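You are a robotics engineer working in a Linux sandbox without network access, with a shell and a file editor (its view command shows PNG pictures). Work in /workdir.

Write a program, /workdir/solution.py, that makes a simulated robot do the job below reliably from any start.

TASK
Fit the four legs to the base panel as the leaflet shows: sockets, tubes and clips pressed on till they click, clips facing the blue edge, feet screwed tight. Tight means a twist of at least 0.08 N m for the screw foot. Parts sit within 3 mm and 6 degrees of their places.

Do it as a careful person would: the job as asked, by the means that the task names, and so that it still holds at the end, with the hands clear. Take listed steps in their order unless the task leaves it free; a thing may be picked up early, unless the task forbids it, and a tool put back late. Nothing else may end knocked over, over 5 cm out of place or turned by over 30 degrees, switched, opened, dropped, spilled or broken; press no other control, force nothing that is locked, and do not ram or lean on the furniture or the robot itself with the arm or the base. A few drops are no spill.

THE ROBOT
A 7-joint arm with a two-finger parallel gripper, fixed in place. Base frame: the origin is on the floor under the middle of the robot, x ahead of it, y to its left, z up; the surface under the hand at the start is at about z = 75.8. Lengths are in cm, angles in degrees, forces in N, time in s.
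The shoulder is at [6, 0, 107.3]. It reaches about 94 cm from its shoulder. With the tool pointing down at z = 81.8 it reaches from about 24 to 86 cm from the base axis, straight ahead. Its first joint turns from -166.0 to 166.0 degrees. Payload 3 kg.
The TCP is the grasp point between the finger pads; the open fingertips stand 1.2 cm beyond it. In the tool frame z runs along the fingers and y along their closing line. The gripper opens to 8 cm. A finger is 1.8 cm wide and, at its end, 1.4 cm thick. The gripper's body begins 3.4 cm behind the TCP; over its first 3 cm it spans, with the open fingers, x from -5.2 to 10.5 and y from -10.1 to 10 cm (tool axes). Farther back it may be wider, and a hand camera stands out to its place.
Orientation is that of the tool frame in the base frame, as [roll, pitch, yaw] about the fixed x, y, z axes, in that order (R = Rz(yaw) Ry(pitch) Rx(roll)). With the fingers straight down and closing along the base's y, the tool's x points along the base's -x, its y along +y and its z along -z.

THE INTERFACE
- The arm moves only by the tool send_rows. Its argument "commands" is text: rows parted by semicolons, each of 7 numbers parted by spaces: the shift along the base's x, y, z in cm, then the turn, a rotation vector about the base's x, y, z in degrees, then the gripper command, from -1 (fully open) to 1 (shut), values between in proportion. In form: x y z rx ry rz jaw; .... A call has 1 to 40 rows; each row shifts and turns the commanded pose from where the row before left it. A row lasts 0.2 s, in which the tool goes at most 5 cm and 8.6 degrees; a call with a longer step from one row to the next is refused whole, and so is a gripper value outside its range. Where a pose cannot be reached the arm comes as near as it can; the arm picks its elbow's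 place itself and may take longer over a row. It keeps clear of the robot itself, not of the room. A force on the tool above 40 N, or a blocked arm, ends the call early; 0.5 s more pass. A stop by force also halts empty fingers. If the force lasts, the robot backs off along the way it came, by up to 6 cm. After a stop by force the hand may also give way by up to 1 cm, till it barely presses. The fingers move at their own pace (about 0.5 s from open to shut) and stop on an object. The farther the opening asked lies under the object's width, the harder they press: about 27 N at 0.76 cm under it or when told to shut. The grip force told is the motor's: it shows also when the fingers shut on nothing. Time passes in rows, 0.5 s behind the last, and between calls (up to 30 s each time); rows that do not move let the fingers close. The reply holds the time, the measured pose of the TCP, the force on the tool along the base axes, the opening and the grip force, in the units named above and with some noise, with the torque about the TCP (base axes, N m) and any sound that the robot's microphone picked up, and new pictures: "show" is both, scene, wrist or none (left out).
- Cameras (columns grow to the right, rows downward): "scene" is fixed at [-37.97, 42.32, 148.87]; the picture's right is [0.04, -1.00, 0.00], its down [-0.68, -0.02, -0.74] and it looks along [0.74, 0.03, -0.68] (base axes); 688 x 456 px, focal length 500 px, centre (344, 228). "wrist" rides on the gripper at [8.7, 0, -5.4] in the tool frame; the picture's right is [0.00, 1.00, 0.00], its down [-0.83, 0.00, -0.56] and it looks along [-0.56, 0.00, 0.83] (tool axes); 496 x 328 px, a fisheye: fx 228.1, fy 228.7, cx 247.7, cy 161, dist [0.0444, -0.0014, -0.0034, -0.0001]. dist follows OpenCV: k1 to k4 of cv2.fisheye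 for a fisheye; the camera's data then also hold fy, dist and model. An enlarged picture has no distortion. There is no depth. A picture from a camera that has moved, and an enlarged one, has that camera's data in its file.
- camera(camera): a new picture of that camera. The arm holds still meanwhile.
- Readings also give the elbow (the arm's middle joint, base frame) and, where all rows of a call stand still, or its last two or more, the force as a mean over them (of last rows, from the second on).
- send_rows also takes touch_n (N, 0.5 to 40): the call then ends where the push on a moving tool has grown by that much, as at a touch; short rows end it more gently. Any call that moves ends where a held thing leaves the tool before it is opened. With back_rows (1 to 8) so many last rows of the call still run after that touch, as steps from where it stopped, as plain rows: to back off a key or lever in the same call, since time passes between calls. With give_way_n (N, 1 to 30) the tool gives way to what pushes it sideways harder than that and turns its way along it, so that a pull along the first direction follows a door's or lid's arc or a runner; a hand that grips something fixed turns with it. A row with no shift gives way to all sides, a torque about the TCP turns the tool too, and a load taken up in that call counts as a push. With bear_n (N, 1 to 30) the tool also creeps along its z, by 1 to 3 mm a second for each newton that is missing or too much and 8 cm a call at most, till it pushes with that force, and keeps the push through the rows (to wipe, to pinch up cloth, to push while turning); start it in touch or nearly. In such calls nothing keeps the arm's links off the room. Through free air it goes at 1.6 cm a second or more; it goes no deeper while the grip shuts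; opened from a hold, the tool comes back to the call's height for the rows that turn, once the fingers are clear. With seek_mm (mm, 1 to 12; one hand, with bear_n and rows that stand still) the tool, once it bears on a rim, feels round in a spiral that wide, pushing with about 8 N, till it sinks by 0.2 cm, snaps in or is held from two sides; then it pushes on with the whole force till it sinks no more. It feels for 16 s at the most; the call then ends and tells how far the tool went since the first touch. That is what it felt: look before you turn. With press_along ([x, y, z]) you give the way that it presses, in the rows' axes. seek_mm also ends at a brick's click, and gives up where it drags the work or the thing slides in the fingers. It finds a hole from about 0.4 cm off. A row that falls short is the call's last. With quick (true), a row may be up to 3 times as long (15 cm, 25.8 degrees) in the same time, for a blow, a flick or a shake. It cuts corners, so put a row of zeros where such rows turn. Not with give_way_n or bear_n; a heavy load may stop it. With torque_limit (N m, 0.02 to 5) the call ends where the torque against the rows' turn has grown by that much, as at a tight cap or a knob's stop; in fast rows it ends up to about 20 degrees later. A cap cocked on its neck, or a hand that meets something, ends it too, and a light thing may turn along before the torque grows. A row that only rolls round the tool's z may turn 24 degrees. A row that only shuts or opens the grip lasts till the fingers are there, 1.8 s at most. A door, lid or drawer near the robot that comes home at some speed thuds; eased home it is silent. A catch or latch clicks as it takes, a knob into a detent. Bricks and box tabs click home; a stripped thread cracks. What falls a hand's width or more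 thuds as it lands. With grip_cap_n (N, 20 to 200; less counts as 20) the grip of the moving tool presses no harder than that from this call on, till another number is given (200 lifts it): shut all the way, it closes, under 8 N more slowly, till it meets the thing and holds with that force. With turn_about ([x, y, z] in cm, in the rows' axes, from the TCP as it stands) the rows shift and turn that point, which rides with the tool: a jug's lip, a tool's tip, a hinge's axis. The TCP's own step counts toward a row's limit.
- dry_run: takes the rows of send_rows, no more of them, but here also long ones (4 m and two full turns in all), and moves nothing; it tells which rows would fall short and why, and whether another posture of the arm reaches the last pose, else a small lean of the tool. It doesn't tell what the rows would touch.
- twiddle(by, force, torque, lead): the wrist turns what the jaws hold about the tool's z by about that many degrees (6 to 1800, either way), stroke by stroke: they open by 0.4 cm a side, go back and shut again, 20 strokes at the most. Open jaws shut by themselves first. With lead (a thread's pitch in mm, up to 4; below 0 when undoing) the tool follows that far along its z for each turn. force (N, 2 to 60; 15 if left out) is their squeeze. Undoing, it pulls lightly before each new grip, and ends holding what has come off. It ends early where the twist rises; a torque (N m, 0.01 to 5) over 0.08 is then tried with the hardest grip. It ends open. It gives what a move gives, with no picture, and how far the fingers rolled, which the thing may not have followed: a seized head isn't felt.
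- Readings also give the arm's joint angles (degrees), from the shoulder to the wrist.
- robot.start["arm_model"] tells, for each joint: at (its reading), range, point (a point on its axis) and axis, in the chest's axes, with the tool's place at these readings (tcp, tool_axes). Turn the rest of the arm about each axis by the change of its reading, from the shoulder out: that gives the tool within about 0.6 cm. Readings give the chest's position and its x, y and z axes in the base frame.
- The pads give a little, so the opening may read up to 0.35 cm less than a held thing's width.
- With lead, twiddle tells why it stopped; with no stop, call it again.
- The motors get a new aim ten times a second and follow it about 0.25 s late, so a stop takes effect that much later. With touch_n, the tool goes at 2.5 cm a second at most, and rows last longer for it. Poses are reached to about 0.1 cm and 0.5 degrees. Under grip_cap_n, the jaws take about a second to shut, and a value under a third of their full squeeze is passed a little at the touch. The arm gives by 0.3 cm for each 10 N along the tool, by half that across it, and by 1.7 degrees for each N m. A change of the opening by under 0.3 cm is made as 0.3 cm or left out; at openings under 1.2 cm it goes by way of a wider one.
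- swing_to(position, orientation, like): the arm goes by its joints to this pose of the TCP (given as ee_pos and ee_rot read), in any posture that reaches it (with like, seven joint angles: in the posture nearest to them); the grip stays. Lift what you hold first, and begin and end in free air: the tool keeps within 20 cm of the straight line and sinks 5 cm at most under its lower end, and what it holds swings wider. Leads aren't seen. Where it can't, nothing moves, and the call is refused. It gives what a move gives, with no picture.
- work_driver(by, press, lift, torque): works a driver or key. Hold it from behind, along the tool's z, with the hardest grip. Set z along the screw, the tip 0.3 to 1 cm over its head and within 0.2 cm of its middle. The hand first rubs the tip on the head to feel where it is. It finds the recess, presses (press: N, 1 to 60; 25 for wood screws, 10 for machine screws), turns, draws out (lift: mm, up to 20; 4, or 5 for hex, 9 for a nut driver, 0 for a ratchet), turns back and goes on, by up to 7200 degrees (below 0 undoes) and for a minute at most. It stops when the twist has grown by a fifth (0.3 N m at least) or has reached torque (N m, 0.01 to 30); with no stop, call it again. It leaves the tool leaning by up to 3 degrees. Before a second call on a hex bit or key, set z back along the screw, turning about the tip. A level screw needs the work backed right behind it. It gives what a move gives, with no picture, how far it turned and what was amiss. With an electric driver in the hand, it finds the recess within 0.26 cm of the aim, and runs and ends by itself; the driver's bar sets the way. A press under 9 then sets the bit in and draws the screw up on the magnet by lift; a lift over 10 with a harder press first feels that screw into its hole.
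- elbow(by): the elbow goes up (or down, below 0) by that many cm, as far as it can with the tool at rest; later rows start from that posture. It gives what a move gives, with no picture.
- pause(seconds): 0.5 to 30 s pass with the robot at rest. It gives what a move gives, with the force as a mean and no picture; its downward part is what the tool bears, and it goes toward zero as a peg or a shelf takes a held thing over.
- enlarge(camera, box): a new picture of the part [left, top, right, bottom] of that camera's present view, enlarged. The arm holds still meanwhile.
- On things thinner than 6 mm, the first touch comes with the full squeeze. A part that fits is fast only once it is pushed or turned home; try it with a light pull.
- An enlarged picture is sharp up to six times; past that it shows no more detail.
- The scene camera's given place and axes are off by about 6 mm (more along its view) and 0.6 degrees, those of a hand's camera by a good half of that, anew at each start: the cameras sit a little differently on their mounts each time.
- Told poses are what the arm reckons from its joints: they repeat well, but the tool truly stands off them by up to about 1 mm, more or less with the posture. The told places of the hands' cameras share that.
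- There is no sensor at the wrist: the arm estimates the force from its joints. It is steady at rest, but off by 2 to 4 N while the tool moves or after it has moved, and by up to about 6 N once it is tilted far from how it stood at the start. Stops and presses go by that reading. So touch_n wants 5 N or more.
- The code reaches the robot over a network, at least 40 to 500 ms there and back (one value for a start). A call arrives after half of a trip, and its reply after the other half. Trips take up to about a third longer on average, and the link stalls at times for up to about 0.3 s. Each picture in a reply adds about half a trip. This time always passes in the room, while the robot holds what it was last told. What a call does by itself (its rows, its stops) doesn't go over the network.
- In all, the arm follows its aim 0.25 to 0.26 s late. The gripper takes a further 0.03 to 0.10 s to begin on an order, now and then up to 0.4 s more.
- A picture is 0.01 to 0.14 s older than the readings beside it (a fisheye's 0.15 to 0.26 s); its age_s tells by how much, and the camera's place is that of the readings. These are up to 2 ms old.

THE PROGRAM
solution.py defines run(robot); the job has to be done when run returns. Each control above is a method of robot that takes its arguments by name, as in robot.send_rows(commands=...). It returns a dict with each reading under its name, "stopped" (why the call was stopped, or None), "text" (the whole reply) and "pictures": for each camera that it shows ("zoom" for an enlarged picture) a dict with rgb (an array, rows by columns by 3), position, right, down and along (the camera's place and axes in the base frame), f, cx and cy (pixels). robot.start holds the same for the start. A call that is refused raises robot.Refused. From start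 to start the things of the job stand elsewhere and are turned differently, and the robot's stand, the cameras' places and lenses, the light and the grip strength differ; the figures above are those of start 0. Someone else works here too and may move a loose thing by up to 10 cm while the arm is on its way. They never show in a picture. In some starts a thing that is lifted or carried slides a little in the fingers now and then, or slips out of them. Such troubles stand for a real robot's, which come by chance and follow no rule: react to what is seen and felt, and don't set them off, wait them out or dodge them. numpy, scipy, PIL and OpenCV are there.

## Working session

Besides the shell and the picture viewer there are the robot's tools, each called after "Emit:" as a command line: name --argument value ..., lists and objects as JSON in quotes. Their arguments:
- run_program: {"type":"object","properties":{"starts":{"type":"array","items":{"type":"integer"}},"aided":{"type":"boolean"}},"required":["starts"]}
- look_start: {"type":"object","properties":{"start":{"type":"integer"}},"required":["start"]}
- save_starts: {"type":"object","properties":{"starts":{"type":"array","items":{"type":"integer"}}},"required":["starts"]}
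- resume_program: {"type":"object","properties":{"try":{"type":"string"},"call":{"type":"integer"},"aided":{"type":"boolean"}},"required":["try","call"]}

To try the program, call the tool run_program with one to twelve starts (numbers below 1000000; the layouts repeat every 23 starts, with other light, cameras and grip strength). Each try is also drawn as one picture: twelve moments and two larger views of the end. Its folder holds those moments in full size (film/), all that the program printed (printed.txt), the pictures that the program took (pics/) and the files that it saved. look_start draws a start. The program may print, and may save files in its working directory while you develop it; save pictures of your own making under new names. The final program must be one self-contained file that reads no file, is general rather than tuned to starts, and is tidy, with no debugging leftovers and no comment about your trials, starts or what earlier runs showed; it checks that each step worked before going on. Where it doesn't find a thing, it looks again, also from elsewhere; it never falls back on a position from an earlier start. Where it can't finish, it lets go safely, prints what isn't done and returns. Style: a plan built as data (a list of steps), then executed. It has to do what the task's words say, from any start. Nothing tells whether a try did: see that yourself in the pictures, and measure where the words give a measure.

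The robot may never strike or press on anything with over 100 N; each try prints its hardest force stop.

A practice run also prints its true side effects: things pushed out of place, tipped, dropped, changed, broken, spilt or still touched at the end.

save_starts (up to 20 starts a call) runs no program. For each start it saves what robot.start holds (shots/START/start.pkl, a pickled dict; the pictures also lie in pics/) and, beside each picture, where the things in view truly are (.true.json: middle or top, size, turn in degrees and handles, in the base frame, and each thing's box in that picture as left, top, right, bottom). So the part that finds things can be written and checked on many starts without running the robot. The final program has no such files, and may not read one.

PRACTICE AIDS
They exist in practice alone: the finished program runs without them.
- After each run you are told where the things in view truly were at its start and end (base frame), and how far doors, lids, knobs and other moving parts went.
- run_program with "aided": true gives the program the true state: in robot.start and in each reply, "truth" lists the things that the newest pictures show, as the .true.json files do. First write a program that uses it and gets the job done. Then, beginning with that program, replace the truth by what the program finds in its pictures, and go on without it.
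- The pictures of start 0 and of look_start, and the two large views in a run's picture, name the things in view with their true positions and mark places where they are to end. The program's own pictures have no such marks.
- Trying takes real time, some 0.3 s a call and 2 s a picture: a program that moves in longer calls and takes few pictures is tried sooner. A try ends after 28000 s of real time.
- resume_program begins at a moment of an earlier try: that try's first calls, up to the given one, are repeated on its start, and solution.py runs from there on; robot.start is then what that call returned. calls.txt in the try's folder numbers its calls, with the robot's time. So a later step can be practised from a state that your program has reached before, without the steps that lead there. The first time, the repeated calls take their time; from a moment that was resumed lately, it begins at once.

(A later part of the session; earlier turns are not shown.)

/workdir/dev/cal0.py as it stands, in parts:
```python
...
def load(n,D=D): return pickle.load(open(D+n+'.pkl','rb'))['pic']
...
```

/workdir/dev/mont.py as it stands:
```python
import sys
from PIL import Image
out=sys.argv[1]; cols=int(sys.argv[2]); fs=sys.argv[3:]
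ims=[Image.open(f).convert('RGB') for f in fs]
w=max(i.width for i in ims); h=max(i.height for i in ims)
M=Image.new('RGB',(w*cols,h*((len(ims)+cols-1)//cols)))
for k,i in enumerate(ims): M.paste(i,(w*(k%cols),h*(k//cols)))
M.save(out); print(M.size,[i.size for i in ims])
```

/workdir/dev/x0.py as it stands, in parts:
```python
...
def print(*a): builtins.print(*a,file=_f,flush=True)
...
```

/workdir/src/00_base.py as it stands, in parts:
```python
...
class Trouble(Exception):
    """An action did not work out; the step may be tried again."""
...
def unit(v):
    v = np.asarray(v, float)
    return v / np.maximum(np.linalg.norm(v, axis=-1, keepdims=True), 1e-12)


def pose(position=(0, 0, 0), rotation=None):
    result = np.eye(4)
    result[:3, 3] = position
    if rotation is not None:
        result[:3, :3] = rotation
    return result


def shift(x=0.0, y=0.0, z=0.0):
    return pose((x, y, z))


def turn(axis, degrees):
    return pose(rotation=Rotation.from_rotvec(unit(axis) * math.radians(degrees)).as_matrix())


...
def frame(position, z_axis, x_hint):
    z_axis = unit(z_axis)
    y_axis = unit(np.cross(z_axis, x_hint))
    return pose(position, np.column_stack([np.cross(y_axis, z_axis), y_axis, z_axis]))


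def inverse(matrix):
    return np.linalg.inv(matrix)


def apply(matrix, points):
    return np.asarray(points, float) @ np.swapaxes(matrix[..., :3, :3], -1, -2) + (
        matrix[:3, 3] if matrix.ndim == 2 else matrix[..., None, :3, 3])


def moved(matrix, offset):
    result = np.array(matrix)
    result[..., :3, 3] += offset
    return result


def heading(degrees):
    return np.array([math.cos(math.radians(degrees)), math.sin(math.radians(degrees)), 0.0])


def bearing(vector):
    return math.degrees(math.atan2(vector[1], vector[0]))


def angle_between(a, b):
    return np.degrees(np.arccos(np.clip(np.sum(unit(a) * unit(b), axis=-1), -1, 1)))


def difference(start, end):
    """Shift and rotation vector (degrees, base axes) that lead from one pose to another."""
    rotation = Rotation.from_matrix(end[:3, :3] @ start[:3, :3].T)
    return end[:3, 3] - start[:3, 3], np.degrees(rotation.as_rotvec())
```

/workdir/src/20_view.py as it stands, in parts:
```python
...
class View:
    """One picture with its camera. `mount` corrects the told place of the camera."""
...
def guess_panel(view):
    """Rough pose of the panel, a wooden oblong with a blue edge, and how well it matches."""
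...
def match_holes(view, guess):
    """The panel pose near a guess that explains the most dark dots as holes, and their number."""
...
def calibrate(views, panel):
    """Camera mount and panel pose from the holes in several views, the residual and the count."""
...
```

View /tmp/a.png

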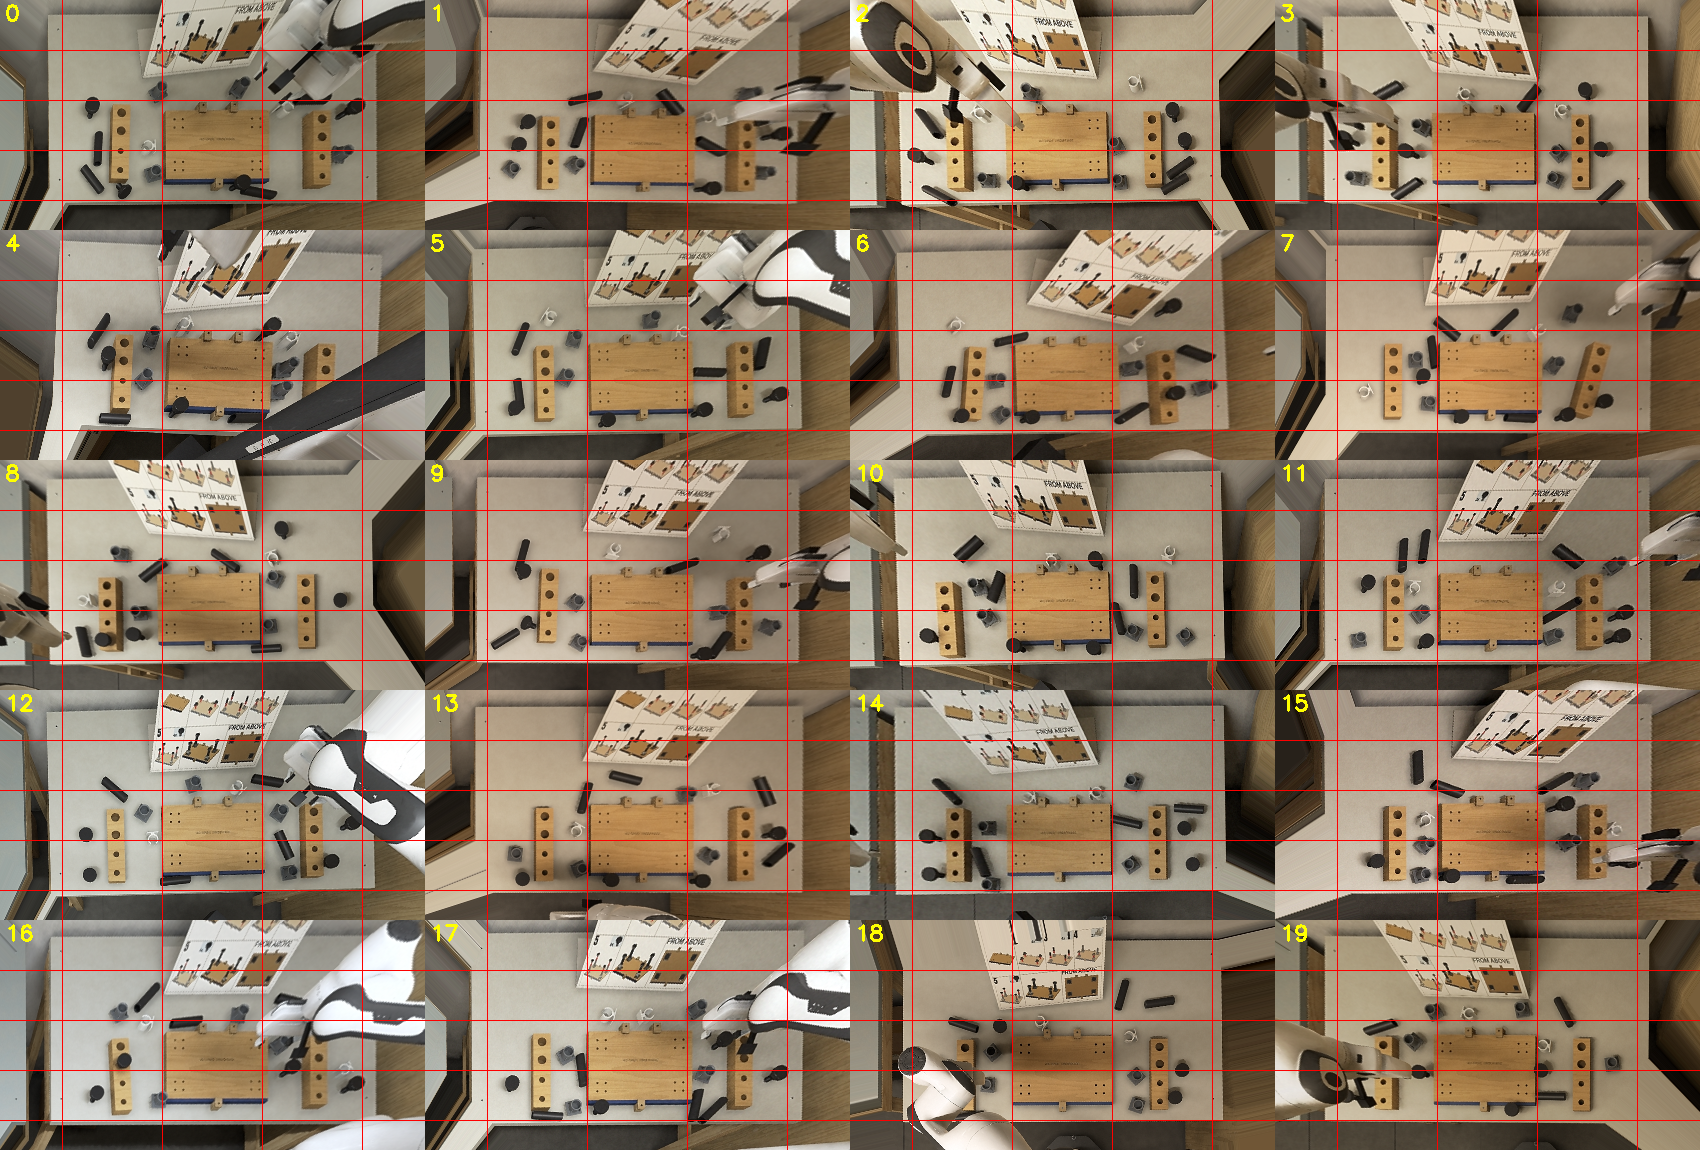

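```bash
cd /workdir
cat > src/10_shapes.py <<'E'
# ---------------------------------------------------------------- shapes

class Solid:
    """A box, or a cylinder about its z, less any hollows."""

    def __init__(self, low, high, is_round=False, hollows=(), at=None):
        low, high = np.array(low, float), np.array(high, float)
        self.pose = (np.eye(4) if at is None else at) @ pose((low + high) / 2)
        self.back = inverse(self.pose)
        self.half, self.is_round, self.hollows = (high - low) / 2, is_round, hollows

    def distance(self, points):
        local = np.abs(apply(self.back, points))
        if self.is_round:
            gaps = [np.hypot(local[..., 0], local[..., 1]) - self.half[0], local[..., 2] - self.half[2]]
        else:
            gaps = [local[..., axis] - self.half[axis] for axis in range(3)]
        distance = np.sqrt(sum(np.maximum(gap, 0) ** 2 for gap in gaps))
        distance += np.minimum(np.maximum.reduce(gaps), 0)
        for hollow in self.hollows:
            distance = np.maximum(distance, -hollow.distance(points))
        return distance

    def span(self, eye, rays):
        """How far along each ray the outer form is entered and left."""
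        start, way = apply(self.back, eye), rays @ self.pose[:3, :3]
        way = np.where(np.abs(way) < 1e-9, 1e-9, way)
        first, second = (-self.half - start) / way, (self.half - start) / way
        enter, leave = np.minimum(first, second), np.maximum(first, second)
        if not self.is_round:
            return enter.max(-1), leave.min(-1)
        square = (way[..., :2] ** 2).sum(-1)
        middle = -(way[..., :2] @ start[:2]) / square
        root = middle ** 2 - (start[:2] @ start[:2] - self.half[0] ** 2) / square
        reach = np.where(root > 0, np.sqrt(np.abs(root)), -1e6)
        return np.maximum(middle - reach, enter[..., 2]), np.minimum(middle + reach, leave[..., 2])

    def hit(self, eye, rays):
        enter, leave = self.span(eye, rays)
        gaps = [hollow.span(eye, rays) for hollow in self.hollows]
        for gap_start, gap_end in gaps * len(gaps):
            enter = np.where((gap_start <= enter) & (enter < gap_end), gap_end, enter)
        return np.where((enter < leave) & (leave > 0), enter, np.inf)

    def skin(self, spacing):
        """Points all over the surface."""
        ticks = [np.linspace(-h, h, int(np.ceil(2 * h / spacing)) + 1) for h in self.half]
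        points = np.stack(np.meshgrid(*ticks, indexing="ij"), -1).reshape(-1, 3)
        points = points[(np.abs(points) > self.half - 1e-6).any(1)]
        if self.is_round:
            points[:, :2] = unit(points[:, :2]) * np.abs(points[:, :2]).max(1, keepdims=True)
        points = apply(self.pose, points)
        return points[self.distance(points) < 0.01]


def cylinder(radius, bottom, top, hollows=(), at=None):
    return Solid((-radius, -radius, bottom), (radius, radius, top), True, hollows, at)


def rim(radius, z, at=(0, 0, 0), arc=(0, 360), spacing=0.3):
    """Points and tangents along a level circle."""
    count = max(8, int(math.radians(arc[1] - arc[0]) * radius / spacing))
    angles = np.radians(arc[0] + (arc[1] - arc[0]) * (np.arange(count) + 0.5) / count)
    c, s, zero = np.cos(angles), np.sin(angles), np.zeros(count)
    return np.column_stack([radius * c + at[0], radius * s + at[1], zero + z, -s, c, zero])


def line(start, end, spacing=0.3):
    start, end = np.array(start, float), np.array(end, float)
    count = max(2, int(np.linalg.norm(end - start) / spacing))
    points = start + (end - start) * ((np.arange(count) + 1) / (count + 1))[:, None]
    return np.hstack([points, np.tile(unit(end - start), (count, 1))])


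def box_edges(low, high, spacing=0.3):
    corners = list(itertools.product(*zip(low, high)))
    return [line(a, b, spacing) for a, b in itertools.combinations(corners, 2)
            if sum(p != q for p, q in zip(a, b)) == 1]


class Shape:
    """Solids for clearance and sight, with the edges and round flanks that pictures show."""

    def __init__(self, name, solids, edges=(), flanks=(), shade="any"):
        self.name, self.solids, self.flanks, self.shade = name, solids, flanks, shade
        self.edges = np.vstack(edges) if len(edges) else np.zeros((0, 6))
        corners = np.vstack([apply(solid.pose, solid.half * list(itertools.product((-1, 1), repeat=3)))
                             for solid in solids])
        self.bounds = Solid(corners.min(0), corners.max(0))
        self.middle = self.bounds.pose[:3, 3]

    def distance(self, points):
        return np.minimum.reduce([solid.distance(points) for solid in self.solids])

    def hit(self, eye, rays):
        return np.minimum.reduce([solid.hit(eye, rays) for solid in self.solids])

    def skin(self, spacing):
        return np.vstack([solid.skin(spacing) for solid in self.solids])


SOCKET_HEIGHT, PEG_LENGTH, SOCKET_FLOOR = 3.9, 1.1, 1.5
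TUBE_LENGTH, TUBE_RADIUS = 11.5, 1.55
CLIP_HEIGHT = 2.4
FOOT_HEIGHT, STEM_LENGTH = 5.2, 2.6
BLOCK_HEIGHT = 3.2

SOCKET = Shape(
    "socket",
    [Solid((-2.8, -2.8, PEG_LENGTH), (2.8, 2.8, SOCKET_FLOOR)),
     cylinder(2.05, SOCKET_FLOOR, SOCKET_HEIGHT, [cylinder(1.63, 1.0, 4.5)])]
    + [cylinder(0.38, 0, PEG_LENGTH, at=pose(place)) for place in PEG_PLACES]
    + [Solid((2.0, -0.11, SOCKET_FLOOR), (2.5, 0.11, 3.0), at=turn(Z, a)) for a in (45, 135, 225, 315)],
    box_edges((-2.8, -2.8, PEG_LENGTH), (2.8, 2.8, SOCKET_FLOOR))
    + [rim(2.05, SOCKET_HEIGHT), rim(1.8, SOCKET_HEIGHT)],
    [(2.05, SOCKET_FLOOR, SOCKET_HEIGHT)], "grey")

TUBE = Shape(
    "tube", [cylinder(TUBE_RADIUS, 0, TUBE_LENGTH)],
    [rim(TUBE_RADIUS, 0.05), rim(TUBE_RADIUS, TUBE_LENGTH - 0.05)],
    [(TUBE_RADIUS, 0, TUBE_LENGTH)], "black")

# The clip's gap opens along its x; the plate is on the other side.
CLIP = Shape(
    "clip",
    [cylinder(2.04, 0, CLIP_HEIGHT, [cylinder(1.64, -1, 3), Solid((0, -0.93, -1), (3, 0.93, 3))]),
     Solid((-3.0, -2.3, 0), (-2.6, 2.3, CLIP_HEIGHT)), Solid((-2.6, -0.69, 0.3), (-1.9, 0.69, 2.1))],
    box_edges((-3.0, -2.3, 0), (-2.6, 2.3, CLIP_HEIGHT))
    + [rim(radius, z, arc=(31, 329)) for radius in (1.64, 2.04) for z in (0, CLIP_HEIGHT)]
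    + [line((1.42, side * 0.82, z), (1.77, side * 1.02, z), 0.12) for side in (-1, 1) for z in (0, CLIP_HEIGHT)],
    [(2.04, 0, CLIP_HEIGHT)], "white")

FOOT = Shape(
    "foot",
    [cylinder(0.95, 0, STEM_LENGTH), cylinder(1.55, STEM_LENGTH, 4.0), cylinder(2.67, 4.0, FOOT_HEIGHT)],
    [rim(0.8, 0), rim(1.55, STEM_LENGTH), rim(2.67, 4.0), rim(2.67, FOOT_HEIGHT - 0.1)],
    [(0.95, 0.2, STEM_LENGTH), (1.55, STEM_LENGTH, 4.0), (2.67, 4.0, FOOT_HEIGHT)], "black")

BLOCK = Shape(
    "block", [Solid((-14, -3.3, 0), (14, 3.3, BLOCK_HEIGHT))],
    box_edges((-14, -3.3, 0), (14, 3.3, BLOCK_HEIGHT), 0.6), shade="wood")

PANEL = Shape(
    "panel",
    [Solid((-14.3, -20, -1.8), (13.2, 20, 0)), Solid((-17.3, -1.5, -1.8), (-13.3, 1.5, 0.9))]
    + [Solid((12.1, y - 1.5, -1.8), (16.3, y + 1.5, 0.9)) for y in (-6.1, 6.1)])

# The room in the panel's frame: the table's top and what lies behind and beside it.
TABLE_X, TABLE_Y = (-21.0, 54.0), (-65.0, 65.0)
WALLS = Shape("walls", [Solid((55, -150, -80), (80, 150, 150)), Solid((-150, -110, -80), (80, -74, 150))])


def hand_shape(opening):
    """The gripper with its camera, in the tool's frame."""
    solids = []
    for side in (np.eye(4), turn(Z, 180)):
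        at = side @ shift(y=opening / 2)
        solids += [Solid((-0.9, 0, -0.9), (0.9, 1.5, 1.2), at=at),
                   Solid((-1.0, 0.4, -1.7), (1.0, 2.0, -0.9), at=at),
                   Solid((-1.1, 0.8, -3.4), (1.1, 2.6, -1.7), at=at)]
    return Shape("hand", solids + HAND_BODY)


HAND_BODY = [
    Solid((-2.1, -10.1, -6.0), (2.1, 10.1, -3.4)), Solid((-3.0, -10.2, -11.5), (3.0, 10.2, -6.0)),
    Solid((-5.2, -2.2, -8.8), (-2.7, 2.2, -4.2)), Solid((7.5, -1.5, -8.3), (11.1, 1.5, -4.4)),
    Solid((3.0, -0.7, -10.3), (7.5, 0.7, -6.3)), cylinder(4.6, -28.0, -10.5),
    Solid((3.0, -2.2, -15.5), (11.5, 2.2, -11.0), at=turn(Z, -45))]

# The hand camera in the tool's frame (right, down, along), and its fisheye lens.
CAMERA = pose((8.7, 0, -5.4), np.array([[0, 1, 0], [-0.827, 0, -0.562], [-0.562, 0, 0.827]]).T)


@dataclass(eq=False)
class Thing:
    shape: Shape
    pose: np.ndarray
    score: float = 1.0
    fitted: bool = False
    ends_known: bool = False
    failures: int = 0

    @property
    def middle(self):
        return apply(self.pose, self.shape.middle)

    def distance(self, points):
        return self.shape.distance(apply(inverse(self.pose), points))

    def hit(self, eye, rays):
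        return self.shape.hit(apply(inverse(self.pose), eye), rays @ self.pose[:3, :3])


E
cat > src/40_arm.py <<'E'
# ---------------------------------------------------------------- the arm as a model

class Chain:
    """Kinematics for many postures at once."""

    def __init__(self, start):
        model = start["arm_model"]
        chest = pose(start["chest position"], np.array(start["chest axes"], float).T)
        self.at = np.array(model["at"], float)
        self.low, self.high = np.array(model["range"], float).T
        self.points = apply(chest, model["point"])
        self.axes = unit(np.array(model["axis"], float) @ chest[:3, :3].T)
        self.tool = chest @ pose(model["tcp"], Rotation.from_matrix(np.array(model["tool_axes"]).T).as_matrix())
        self.shoulder = self.points[1]
        self.crosses = np.array([np.cross(np.eye(3), axis) for axis in self.axes])
        forearm, across = self.axes[4], self.axes[5]
        balls = [(0, 0, 6.0), (0, 8, 5.5), (8, 7.5, 5.0), (16, 4, 6.0), (24, 0, 7.0), (32, 0, 7.0)]
        self.balls = np.array([self.points[5] - back * forearm + side * across for back, side, _ in balls])
        self.radii = np.array([radius for _, _, radius in balls])

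    def links(self, joints):
        """How each link has moved from the model's posture."""
        angles = np.radians(np.atleast_2d(joints) - self.at)[..., None, None]
        own = np.tile(np.eye(4), angles.shape[:2] + (1, 1))
        own[..., :3, :3] += np.sin(angles) * self.crosses + (1 - np.cos(angles)) * (self.crosses @ self.crosses)
        own[..., :3, 3] = self.points - (own[..., :3, :3] @ self.points[..., None])[..., 0]
        for index in range(1, 7):
            own[:, index] = own[:, index - 1] @ own[:, index]
        return own

    def tool_at(self, joints):
        return self.links(joints)[:, 6] @ self.tool

    def error_and_jacobian(self, joints, targets):
        """Both with turns weighted as shifts of a point 20 cm out."""
        links = self.links(joints)
        tool = links[:, 6] @ self.tool
        axes = (links[..., :3, :3] @ self.axes[..., None])[..., 0]
        points = (links[..., :3, :3] @ self.points[..., None])[..., 0] + links[..., :3, 3]
        jacobian = np.concatenate([np.cross(axes, tool[:, None, :3, 3] - points), 20 * axes], -1)
        rotation = Rotation.from_matrix(targets[:, :3, :3] @ tool[:, :3, :3].transpose(0, 2, 1))
        error = np.hstack([targets[:, :3, 3] - tool[:, :3, 3], 20 * rotation.as_rotvec()])
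        return error, jacobian.transpose(0, 2, 1)

    def strain(self, joints):
        """How awkward a posture is (a twisted arm, joints near their ends), and its slope."""
        twist_weights = np.array([0, 0, 1 / 50, 0, 1 / 110, 0, 0]) ** 2
        over = np.maximum(joints - self.high + 25, 0) - np.maximum(self.low + 25 - joints, 0)
        return ((twist_weights * joints ** 2 + (over / 16) ** 2).sum(-1),
                2 * twist_weights * joints + 2 * over / 16 ** 2)

    def solve(self, targets, seeds, rounds=40, relax=True):
        """Joint angles for tool poses, and whether they are met. `relax` also eases the posture."""
        joints = np.array(np.broadcast_to(seeds, (len(targets), 7)), float)
        low, high = self.low + 5, self.high - 5
        low[3] = 30.0
        for count in range(rounds):
            error, jacobian = self.error_and_jacobian(joints, targets)
            error *= np.minimum(1, 14 / (np.linalg.norm(error, axis=1, keepdims=True) + 1e-9))
            ease = np.zeros_like(joints)
            if relax and count < rounds - 8:
                ease = -np.clip(4.0 * self.strain(joints)[1], -0.08, 0.08)
            wanted = error - (jacobian @ ease[..., None])[..., 0]
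            normal = jacobian @ jacobian.transpose(0, 2, 1) + (4.0 if count < rounds - 12 else 0.3) * np.eye(6)
            step = ease + (jacobian.transpose(0, 2, 1) @ np.linalg.solve(normal, wanted[..., None]))[..., 0]
            joints += np.clip(np.degrees(step), -20, 20)
            joints[:, :6] = np.clip(joints[:, :6], low[:6], high[:6])
            if relax:
                middle = (low[6] + high[6]) / 2
                joints[:, 6] = (joints[:, 6] - middle + 180) % 360 - 180 + middle
        error, _ = self.error_and_jacobian(joints, targets)
        return joints, (np.linalg.norm(error, axis=1) < 0.05) & (joints[:, 6] > low[6]) & (joints[:, 6] < high[6])

    def reach(self, targets):
        """The easiest posture for each tool pose, and its strain (infinite if out of reach)."""
        targets = np.asarray(targets)
        wrists = targets[:, :3, 3] - 20.7 * targets[:, :3, 2] - self.shoulder
        best, strain = np.zeros((len(targets), 7)), np.full(len(targets), np.inf)
        close = np.linalg.norm(wrists, axis=1) < 81
        for roll in (0, 70, -70):
            todo = np.nonzero(close & (strain > 1.5))[0]
            if len(todo):
                seeds = np.tile([0.0, 25, 0, 95, roll, 55, 0], (len(todo), 1))
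                seeds[:, 0] = np.degrees(np.arctan2(wrists[todo, 1], wrists[todo, 0]))
                rest = self.tool_at(seeds)[:, :3, :3].transpose(0, 2, 1) @ targets[todo, :3, :3]
                seeds[:, 6] = np.degrees(np.arctan2(rest[:, 1, 0] - rest[:, 0, 1], rest[:, 0, 0] + rest[:, 1, 1]))
                joints, met = self.solve(targets[todo], seeds)
                value = np.where(met, self.strain(joints)[0] + (np.maximum(55 - joints[:, 3], 0) / 15) ** 2, np.inf)
                better = value < strain[todo]
                best[todo[better]], strain[todo[better]] = joints[better], value[better]
        return best, strain

    def follow(self, joints, targets):
        """The postures along a series of near tool poses, or None if one is not reached."""
        postures = []
        for target in targets:
            solution, met = self.solve(target[None], joints, rounds=8, relax=False)
            if not met[0] or np.abs(solution[0] - joints).max() > 45:
                return None
            joints = solution[0]
            postures.append(joints)
        return np.array(postures)


def gap_to(things, points, radii=0.0, enough=3.0):
    """The least gap between points (or balls) and things, counted up to `enough`."""
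    radii = np.broadcast_to(radii, points.shape[:-1]).ravel()
    points = points.reshape(-1, 3)
    least = enough
    for thing in things:
        reach = np.linalg.norm(thing.shape.bounds.half) + enough
        near = ((points - thing.middle) ** 2).sum(1) < (reach + radii) ** 2
        if near.any():
            least = min(least, (thing.distance(points[near]) - radii[near]).min())
    return least


class Body:
    """The hand at one opening, with its load, for tests of clearance."""

    skins = {}

    def __init__(self, chain, opening, load=None):
        key = round(opening, 1)
        if key not in self.skins:
            solids = hand_shape(key).solids
            self.skins[key] = np.vstack([solid.skin(0.6) for solid in solids[:6]]
                                        + [solid.skin(1.3) for solid in solids[6:9]]
                                        + [solid.skin(1.8) for solid in solids[9:]])
        self.chain, self.points = chain, self.skins[key]
        if load is not None:
            self.points = np.vstack([self.points, apply(load.pose, load.shape.skin(0.9))])

    def hand_gap(self, things, tools, enough=3.0):
        points = apply(np.reshape(tools, (-1, 4, 4)), self.points)
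        from_column = np.hypot(*(points - self.chain.shoulder).T[:2]).min() - 13.0
        return min(points[..., 2].min() - TABLE_Z, from_column, gap_to(things, points, enough=enough))

    def arm_gap(self, things, joints, enough=3.0):
        balls = apply(self.chain.links(joints)[:, 4], self.chain.balls)
        return min((balls[..., 2] - self.chain.radii).min() - TABLE_Z,
                   gap_to(things, balls, self.chain.radii, enough))

    def gap(self, things, joints, enough=3.0):
        return min(self.arm_gap(things, joints, enough),
                   self.hand_gap(things, self.chain.tool_at(joints), enough))


E
cat > dev/t_ik.py <<'E'
import pickle,sys,time,json,re
for f in ('00_base','10_shapes','20_view','40_arm'): exec(open(f'/workdir/src/{f}.py').read())
np.set_printoptions(precision=2,suppress=True,linewidth=150)
d=pickle.load(open('/workdir/shots/0/start.pkl','rb')); c=Chain(d)
for l in open('/workdir/runs/003_start0/printed.txt').readlines()[::4]:
    a=[eval(x) for x in re.findall(r'\[[-\d., ]+\]',l)]; T=c.tool_at(a[4])[0]
    print(*difference(T,pose(a[0],Rotation.from_euler('xyz',a[1],degrees=True).as_matrix())))
for z,tilts in((77,(0,15,25,35,45,55)),(87,(-60,-45,0,30,45,60,90))):
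  for t in tilts:
    rs=np.arange(20,92,.5); T=np.array([pose((6+r,0,z))@turn(Y,-t)@turn(X,180) for r in rs]); t0=time.time()
    q,s=c.reach(T); ok=np.isfinite(s); print(z,t,rs[ok].min(),rs[ok].max(),ok.sum(),q[ok][0].round(),q[ok][-1].round(),round(time.time()-t0,2))
for t in (30,45,60,90):
    rs=np.arange(20,92,.5); T=np.array([pose((6+r,0,87))@turn(X,t)@turn(X,180)@turn(Z,-90) for r in rs]); q,s=c.reach(T); ok=np.isfinite(s); print('side',t,rs[ok].min(),rs[ok].max(),ok.sum(),q[50].round(),s[50])
b=Body(c,5); print(len(b.points))
E
python3 dev/t_ik.py
```

```text
[ 0.03 -0.06  0.05] [ 0.   -0.08 -0.02]
[0.03 0.03 0.05] [-0.01 -0.02  0.05]
[ 0.06 -0.05  0.02] [-0.03 -0.04  0.03]
[ 0.02 -0.02  0.04] [ 0.03 -0.08  0.07]
[ 0.04 -0.    0.05] [-0.04  0.03 -0.06]
[ 0.05 -0.06 -0.03] [-0.07  0.01 -0.11]
77 0 20.0 80.0 110 [ -31.   13.    8.  168. -120.    2.  -84.] [   0.   80.   -0.   32.    0.   68. -180.] 0.05
77 15 25.0 84.5 120 [ -42.   15.   29.  161. -159.   10.  -36.] [   0.   81.   -0.   35.    0.   49. -180.] 0.05
77 25 37.0 86.5 100 [ 35.  22. -27. 147. 159.  12.  34.] [   0.   80.   -0.   40.    0.   34. -180.] 0.06
77 35 50.0 88.5 78 [ 31.  32. -25. 129. 159.  15.  36.] [   0.   87.   -0.   33.    0.   25. -180.] 0.07
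77 45 64.5 89.0 50 [ -24.   46.   22.  105. -159.   14.  -37.] [   0.   87.   -0.   38.    0.   10. -180.] 0.07
77 55 78.0 89.0 23 [ 18.  64. -20.  72. 159.   9.  40.] [   0.   92.   -0.   35.    0.   -2. -180.] 0.08
87 -60 20.0 58.0 77 [   0.    7.   -0.  152.   -0.   81. -180.] [   0.   71.   -0.   38.    0.  131. -180.] 0.04
87 -45 20.0 63.0 87 [   0.   -5.   -0.  161.   -0.   69. -180.] [   0.   67.   -0.   40.    0.  117. -180.] 0.04
87 0 33.0 80.5 96 [   0.  -12.   -0.  169.   -0.   23. -180.] [   0.   70.   -0.   36.    0.   74. -180.] 0.05
87 30 28.5 89.5 101 [  26.  -16.  -41.  168. -155.    6.  -42.] [   0.   78.   -0.   32.    0.   40. -180.] 0.06
87 45 58.5 91.5 67 [ -28.   25.   25.  121. -159.    9.  -32.] [   0.   79.   -0.   37.    0.   19. -180.] 0.07
87 60 79.0 91.5 26 [ -19.   53.   21.   78. -159.    9.  -38.] [   0.   82.   -0.   41.    0.   -3. -180.] 0.08Traceback (most recent call last):
  File "/workdir/dev/t_ik.py", line 11, in <module>
    q,s=c.reach(T); ok=np.isfinite(s); print(z,t,rs[ok].min(),rs[ok].max(),ok.sum(),q[ok][0].round(),q[ok][-1].round(),round(time.time()-t0,2))
                                                 ~~~~~~~~~~^^
    return umr_minimum(a, axis, None, out, keepdims, initial, where)
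ValueError: zero-size array to reduction operation minimum which has no identity
```

```bash
cd /workdir; sed -i 's/(87,(-60,-45,0,30,45,60,90))/(87,())/; s/(77,(0,15,25,35,45,55))/(77,())/; s/\[::4\]/[:0]/' dev/t_ik.py; python3 dev/t_ik.py
```

```text
side 30 29.5 79.5 101 [-10.   9.   2. 142.  45.  44.  45.] 0.17154212687434464
side 45 26.0 79.0 107 [-16.  13.   3. 138.  54.  57.  35.] 0.2450141222249309
side 60 22.0 77.5 112 [-23.  19.   4. 133.  59.  71.  28.] 0.2913078476251886
side 90 20.0 74.5 110 [-32.  36.   6. 123.  63.  97.  20.] 0.3457668005356647
1488
```

```bash
cd /workdir; cat > src/50_motion.py <<'E'
# ---------------------------------------------------------------- the arm itself

class Arm:
    """Drives the robot and keeps its last readings."""

    def __init__(self, robot):
        self.robot, self.chain = robot, Chain(robot.start)
        self.mount = np.eye(4)
        self.jaw = -1.0
        self.load = None
        self.sounds = []
        self.note(robot.start)

    def note(self, reply):
        self.reply = reply
        self.pose = pose(reply["ee_pos"], Rotation.from_euler("xyz", reply["ee_rot"], degrees=True).as_matrix())
        self.joints = np.array(reply["joint angles"], float)
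        self.opening = float(reply["gripper_width"])
        self.force = np.array(reply.get("mean force", reply["force"]), float)
        self.sounds += [row for row in reply["text"].splitlines() if row.startswith("heard")]
        return reply

    def call(self, name, **arguments):
        try:
            return self.note(getattr(self.robot, name)(**arguments))
        except self.robot.Refused as refusal:
            raise Trouble(f"{name} was refused: {refusal}") from refusal

    def body(self):
        return Body(self.chain, self.opening if self.load else 4 * (1 - self.jaw), self.load)

    def rows(self, steps, **options):
        """Sends rows of shifts and turns; tells whether they ran to their end."""
        rows = [" ".join(f"{value:.4f}" for value in (*step, self.jaw)) for step in steps]
        for first in range(0, len(rows), 40):
            reply = self.call("send_rows", commands="; ".join(rows[first:first + 40]), **options)
            if reply["stopped"]:
                return False
        return True

    def rest(self, count=2):
        return self.rows([np.zeros(6)] * count)

    def glide(self, target, pace=2.0, rest=1, **options):
        """Moves in a straight line, by at most `pace` cm a row."""
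        offset, rotation = difference(self.pose, target)
        count = max(1, math.ceil(max(np.linalg.norm(offset) / pace, np.linalg.norm(rotation) / 6)))
        return self.rows([np.append(offset, rotation) / count] * count + [np.zeros(6)] * rest, **options)

    def settle_at(self, target, within=0.06):
        """Glides to a pose and takes out what is left of the error."""
        for _ in range(3):
            if not self.glide(target, pace=1.5, rest=2):
                raise Trouble(f"the arm was stopped: {self.reply['stopped']}")
            offset, rotation = difference(self.pose, target)
            if np.linalg.norm(offset) < within and np.linalg.norm(rotation) < within * 10:
                return
        if np.linalg.norm(offset) > 0.4:
            raise Trouble("the arm fell short")

    def open_to(self, width):
        self.jaw = float(np.clip(1 - width / 4, -1, 1))
        self.rest(1)

    def swing(self, joints):
        target = self.chain.tool_at(joints)[0]
        reply = self.call(
            "swing_to", position=target[:3, 3].tolist(), like=[float(angle) for angle in joints],
            orientation=Rotation.from_matrix(target[:3, :3]).as_euler("xyz", degrees=True).tolist())
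        if reply["stopped"]:
            raise Trouble(f"the swing was stopped: {reply['stopped']}")

    def raised(self, joints, height):
        """The posture with the tool higher up, drawn in where the reach calls for it."""
        tool = self.chain.tool_at(joints)[0]
        outward = unit((tool[:3, 3] - self.chain.shoulder) * [1, 1, 0])
        targets = np.array([moved(tool, height * Z + back * outward) for back in (0, -4, 4, -9, -15)])
        postures, met = self.chain.solve(targets, joints, rounds=16, relax=False)
        return postures[met.argmax()] if met.any() else joints

    def route(self, goal, things, start=None):
        """Postures that lead to a goal clear of all things, or None."""
        start = self.joints if start is None else start
        body = self.body()
        start_gap, goal_gap = body.gap(things, start), body.gap(things, goal)

        def clear(first, second, first_gap, second_gap):
            ends = self.chain.tool_at([first, second])[:, :3, 3]
            length = np.linalg.norm(ends[1] - ends[0]) + 0.25 * np.abs(second - first).max()
            count = int(length / 2.5) + 2
            for share in sorted(np.arange(1, count) / count, key=lambda value: abs(value - 0.5)):
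                needed = min(2.5, first_gap - 0.3 + 0.15 * share * length,
                             second_gap - 0.3 + 0.15 * (1 - share) * length)
                if body.gap(things, first + share * (second - first)) < needed:
                    return False
            return True

        def candidates():
            yield []
            for height in (6, 13, 22):
                above_start, above_goal = self.raised(start, height), self.raised(goal, height)
                yield [above_start]
                yield [above_goal]
                yield [above_start, above_goal]
                yield [above_start, self.raised((above_start + above_goal) / 2, height), above_goal]

        for stops in candidates():
            postures = [start] + stops + [goal]
            gaps = [start_gap] + [body.gap(things, stop) for stop in stops] + [goal_gap]
            if min(gaps) >= min(start_gap, goal_gap, 2.5) and all(
                    clear(*postures[i:i + 2], *gaps[i:i + 2]) for i in range(len(stops) + 1)):
                return postures
        return None

    def travel(self, goal, things):
        postures = self.route(goal, things)
        if postures is None:
            raise Trouble("there is no clear way for the arm")
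        for first, second in zip(postures, postures[1:]):
            count = math.ceil((np.abs(second - first) / [40, 40, 60, 60, 70, 70, 170]).max())
            for index in range(count):
                self.swing(first + (second - first) * (index + 1) / count)

    def picture(self, point, radius):
        """An enlarged picture from the hand camera of a ball about a point."""
        local = apply(inverse(self.pose @ CAMERA), point)
        distance, aside = np.linalg.norm(local), math.hypot(local[0], local[1])
        lens = self.robot.start["pictures"]["wrist"]
        off_axis = math.atan2(aside, local[2])
        middle = lens["f"] * off_axis * (1 + 0.04 * off_axis ** 2) * local[:2] / max(aside, 1e-6)
        half = max(lens["f"] * 0.95 * math.atan(radius / distance), 36)
        rows, columns = np.shape(lens["rgb"])[:2]
        column, row = np.clip(middle + [lens["cx"], lens["cy"]], 30, [columns - 30, rows - 30])
        box = [max(column - half, 0), max(row - half, 0), min(column + half, columns), min(row + half, rows)]
        reply = self.robot.enlarge(camera="wrist", box=[int(value) for value in box])
        return View(reply["pictures"]["zoom"], self.mount, self.pose, self.opening)

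    def look(self, point, radius, eyes, things, turned=None):
        """Takes a picture from the best of the places `eyes`, a list of (place, cost)."""
        tools, costs = [], []
        for eye, cost in eyes:
            for roll in range(0, 360, 30) if turned is None else turned:
                camera = frame(eye, point - eye, heading(roll + 90) + 0.01 * Z) @ turn(X, -10)
                tool = camera @ inverse(CAMERA)
                tools.append(tool)
                costs.append(cost + (angle_between(tool[:3, 2], -Z) / 60) ** 2)
        joints, strain = self.chain.reach(tools)
        costs = np.array(costs) + strain + np.abs(joints - self.joints) @ [0.4, 0.4, 1, 0.4, 1, 0.5, 0.6] / 100
        body = self.body()
        for index in np.argsort(costs)[:np.isfinite(costs).sum()][:60]:
            if body.gap(things, joints[index]) >= 2.0 and self.route(joints[index], things):
                self.travel(joints[index], things)
                self.rest(1)
                return self.picture(point, radius)
        raise Trouble("there is no place to look from")


def eyes_over(point, distance, slants=(0, 15, 30, 45), ideal=0, headings=range(0, 360, 30)):
    """Camera places around a point, the dearer the more their slant differs from the ideal."""
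    return [(point + distance * (math.cos(math.radians(slant)) * Z + math.sin(math.radians(slant)) * heading(way)),
             (abs(slant - ideal) / 15) ** 1.5)
            for slant in slants for way in (headings if slant else [0])]


E
cat > dev/dbg.py <<'E'
# ---- development aids
import pickle, time, builtins
np.set_printoptions(precision=2, suppress=True, linewidth=200)
_log=open('log.txt','w')
def print(*a,**k): builtins.print(*a,file=_log,flush=True)
_call=Arm.call
def _c(self,name,**a):
    r=_call(self,name,**a)
    extra=[t.split('; the commanded')[0] for t in r['text'].split('\n') if not t.startswith(('clock','ee_','force:','ft_','gripper_w','grip_f','joint a','elbow','chest','joints allow','mean f','stops so'))]
    self.ncall=getattr(self,'ncall',0)+1
    print('   ',self.ncall,name[:5],r['clock'],r['ee_pos'],r['ee_rot'],'F',self.force.round(1).tolist(),'w',r['gripper_width'],('dq %.1f'%np.abs(self.joints-a['like']).max()) if 'like' in a else '',{k:v for k,v in a.items() if k not in('commands','like','position','orientation')} or '','|'.join(extra))
    return r
Arm.call=_c
_pic=Arm.picture
def _p(self,point,radius):
    v=_pic(self,point,radius); self.ncall=getattr(self,'ncall',0)+1; v.n=self.ncall
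    pickle.dump(dict(rgb=v.rgb,told=v.told,f=v.focal,c=v.centre,tool=v.tool,opening=v.opening,mount=self.mount,point=point),open('v%03d.pkl'%v.n,'wb'))
    print('   ',self.ncall,'picture',np.round(point,1),radius)
    return v
Arm.picture=_p
E
cat > dev/e5.py <<'E'
def run(robot):
    arm=Arm(robot); t0=time.time()
    panel,sc=guess_panel(View(robot.start['pictures']['scene']))
    keep=Thing(Shape('zone',[Solid((20,-28,-2),(55,32,32)),Solid((-21,-65,-2),(30,65,12))]),panel)
    things=[keep,Thing(WALLS,panel)]
    c=panel[:3,3]; b=bearing(panel[:3,0]); views=[]
    for u,v,h,slant,roll in((-3,0,34,0,180),(0,0,32,20,90),(0,0,32,20,270),(-3,0,34,20,0)):
        p=apply(panel,[u,v,0])
        views.append(arm.look(p,22,eyes_over(p,h,(slant,),slant,[b+roll+k for k in(0,30,-30,180)] ),things,[b+roll+k for k in (-20,0,20)]))
        if len(views)==1: panel,n=match_holes(views[0],panel); print('holes',n)
    arm.mount,panel,res,used=calibrate(views,panel); print('cal',arm.mount[:3,3],res,used,panel[:3,3],bearing(panel[:3,0]))
    for u,vs in((-11,(48,24,0,-24,-48)),(18,(-46,-23,0,23,46))):
        for v in vs:
            p=apply(panel,[u,v,0]); arm.look(p,22,eyes_over(p,36),things)
    pickle.dump(dict(panel=panel,mount=arm.mount),open('cal.pkl','wb'))
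    print(time.time()-t0)
E
cat src/{00,10,20,40,50}*.py dev/dbg.py dev/e5.py > solution.py
```

```text
(no output)
```

Emit:
run_program --starts '[0]'

```text
start 0: the program ran to its end; ended at 63 s after 52 calls; force stops 0; side effects: none; picture: runs/008_start0/film.png
truly, at the start (base frame, cm): leg socket middle [24.1, 45.2, 75.9], turned 61.0 degrees; leg socket middle [80.2, -1.1, 75.9], turned -65.0 degrees; leg socket middle [47.9, 65.7, 75.9], turned 77.0 degrees; leg socket middle [71.0, 44.5, 75.9], turned 104.0 degrees; leg tube middle [16.1, 67.1, 75.6], turned 42.0 degrees; leg tube middle [47.5, 11.1, 75.6], turned -146.0 degrees; leg tube middle [6.1, 60.3, 75.6], turned 82.0 degrees; leg tube middle [87.9, 21.5, 75.6], turned -45.0 degrees; kickboard clip middle [30.2, 53.7, 75.2], turned 48.0 degrees; kickboard clip middle [78.0, 26.5, 75.2], turned -180.0 degrees; screw foot middle [23.8, 78.8, 76.6], turned -54.0 degrees; screw foot middle [92.4, 8.8, 76.6], turned -131.0 degrees; screw foot middle [11.2, 49.7, 75.9], turned -3.0 degrees; screw foot middle [42.7, 19.1, 76.6], turned -165.0 degrees; drilled block middle [22.9, 62.4, 75.6], turned -47.0 degrees
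truly, at the end (base frame, cm): leg socket middle [24.1, 45.2, 75.9], turned 61.0 degrees; leg socket middle [80.2, -1.1, 75.9], turned -65.0 degrees; leg socket middle [47.9, 65.7, 75.9], turned 77.0 degrees; leg socket middle [71.0, 44.5, 75.9], turned 104.0 degrees; leg tube middle [16.1, 67.1, 75.6], turned 42.0 degrees; leg tube middle [47.5, 11.1, 75.6], turned -146.0 degrees; leg tube middle [6.1, 60.3, 75.6], turned 82.0 degrees; leg tube middle [87.9, 21.5, 75.6], turned -45.0 degrees; kickboard clip middle [30.2, 53.7, 75.2], turned 48.0 degrees; kickboard clip middle [78.0, 26.5, 75.2], turned -180.0 degrees; screw foot middle [23.8, 78.8, 76.6], turned -54.0 degrees; screw foot middle [92.4, 8.8, 76.6], turned -131.0 degrees; screw foot middle [11.2, 49.7, 75.9], turned -3.0 degrees; screw foot middle [42.7, 19.1, 76.6], turned -165.0 degrees; drilled block middle [22.9, 62.4, 75.6], turned -47.0 degrees
```

```bash
cd /workdir; cd $(dev/last); cut -c1-150 log.txt | grep -v "send_" | head -50; cat printed.txt | tail; python3 ../../dev/mont.py /tmp/a.png 5 pics/*zoom.png >/dev/null; python3 -c "
from PIL import Image
i=Image.open('/tmp/a.png'); i.resize((i.width*7//10,i.height*7//10)).save('/tmp/a.png')"
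```

```text
    1 swing 4.0 [42.57, 33.91, 100.67] [-167.3, 1.6, -78.7] F [1.3, 1.4, 0.1] w 7.99 dq 3.6  
    2 swing 7.1 [41.61, 31.09, 101.3] [-179.9, -24.3, 24.0] F [1.0, -0.1, 0.3] w 7.99 dq 1.2  
    4 picture [46.8 33.4 75.8] 22
holes 16
    5 swing 9.8 [50.21, 32.23, 99.69] [-173.9, -5.0, -29.0] F [0.1, 0.2, -0.5] w 7.99 dq 0.3  
    7 picture [49.5 35.6 75.8] 22
    8 swing 13.9 [49.1, 34.79, 99.79] [180.0, 3.7, -127.6] F [1.2, 0.0, 1.5] w 7.99 dq 0.2  
    9 swing 17.0 [47.7, 37.54, 99.88] [179.8, -4.0, 134.0] F [-0.4, 0.2, -0.5] w 7.99 dq 1.8  
    11 picture [49.5 35.6 75.8] 22
    12 swing 20.8 [46.06, 29.66, 101.66] [173.4, -5.0, -153.2] F [0.3, 0.0, -0.3] w 7.99 dq 2.2  
    14 picture [47.4 33.5 75.8] 22
cal [-0.03  0.19 -0.03] 0.1313307590116807 4 [49.45 35.36 75.77] 45.47757515724305
    15 swing 24.0 [34.56, 52.91, 103.74] [175.6, -14.8, -136.4] F [0.1, -0.1, 0.8] w 7.99 dq 2.1  
    16 swing 25.9 [10.33, 66.12, 103.3] [180.0, -24.4, -119.9] F [-0.9, -0.5, -0.3] w 7.99 dq 1.6  
    18 picture [ 7.5 61.2 75.8] 22
    19 swing 29.3 [29.58, 47.2, 103.31] [179.9, -24.4, -150.1] F [-0.3, 0.6, 0.5] w 7.99 dq 1.3  
    21 picture [24.6 44.4 75.8] 22
    22 swing 33.0 [47.4, 27.61, 103.2] [-179.8, -24.1, 179.9] F [-0.6, 0.5, 0.9] w 7.99 dq 1.2  
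    24 picture [41.7 27.5 75.8] 22
    25 swing 36.4 [63.89, 7.72, 103.29] [179.9, -24.1, 150.0] F [0.5, 1.3, -0.6] w 7.99 dq 0.3  
    27 picture [58.9 10.7 75.8] 22
    28 swing 39.3 [75.97, -11.84, 103.22] [-179.9, -24.4, 90.0] F [0.0, 0.5, -0.5] w 7.99 dq 0.2  
    30 picture [76.  -6.1 75.8] 22
    31 swing 41.7 [87.73, 10.21, 102.31] [163.9, -23.2, 96.7] F [1.4, 1.4, 0.1] w 7.99 dq 2.0  
    33 picture [94.9 15.9 75.8] 22
    34 swing 44.2 [77.74, 21.1, 101.65] [164.9, -31.2, 126.3] F [0.6, 0.3, 0.0] w 7.99 dq 0.2  
    36 picture [78.5 32.1 75.8] 22
    37 swing 46.4 [77.68, 20.94, 107.53] [164.9, -31.1, 126.2] F [0.6, 0.5, 0.6] w 7.99 dq 0.2  
    38 swing 47.7 [70.99, 30.31, 113.97] [170.4, -36.6, 110.4] F [1.1, 1.2, -0.1] w 7.99 dq 2.7  
    39 swing 49.2 [62.05, 35.56, 106.9] [179.9, -39.2, 90.1] F [2.2, 0.4, 0.8] w 7.99 dq 2.7  
    40 swing 50.2 [62.13, 35.52, 100.86] [179.9, -39.1, 90.2] F [-0.2, 1.3, 0.2] w 7.99 dq 2.8  
    42 picture [62.1 48.2 75.8] 22
    43 swing 52.3 [62.15, 35.39, 106.84] [179.9, -39.0, 90.1] F [1.4, 0.1, -1.4] w 7.99 dq 0.2  
    44 swing 54.8 [42.37, 55.79, 108.33] [163.6, -23.4, 126.4] F [1.2, 1.2, -0.7] w 7.99 dq 2.0  
    45 swing 56.5 [42.39, 55.82, 102.37] [163.6, -23.4, 126.4] F [0.3, 1.1, 0.2] w 7.99 dq 2.0  
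    47 picture [45.7 64.3 75.8] 22
    48 swing 59.4 [42.4, 55.82, 108.27] [163.6, -23.4, 126.4] F [-0.8, 1.3, 0.2] w 7.99 dq 0.4  
    49 swing 61.0 [30.61, 71.49, 108.22] [163.6, -23.3, 156.6] F [-0.3, 0.6, 1.1] w 7.99 dq 1.1  
    50 swing 62.0 [30.7, 71.4, 102.37] [163.5, -23.3, 156.6] F [-1.0, 0.3, 0.0] w 7.99 dq 1.4  
    52 picture [29.3 80.5 75.8] 22
35.43567371368408
```

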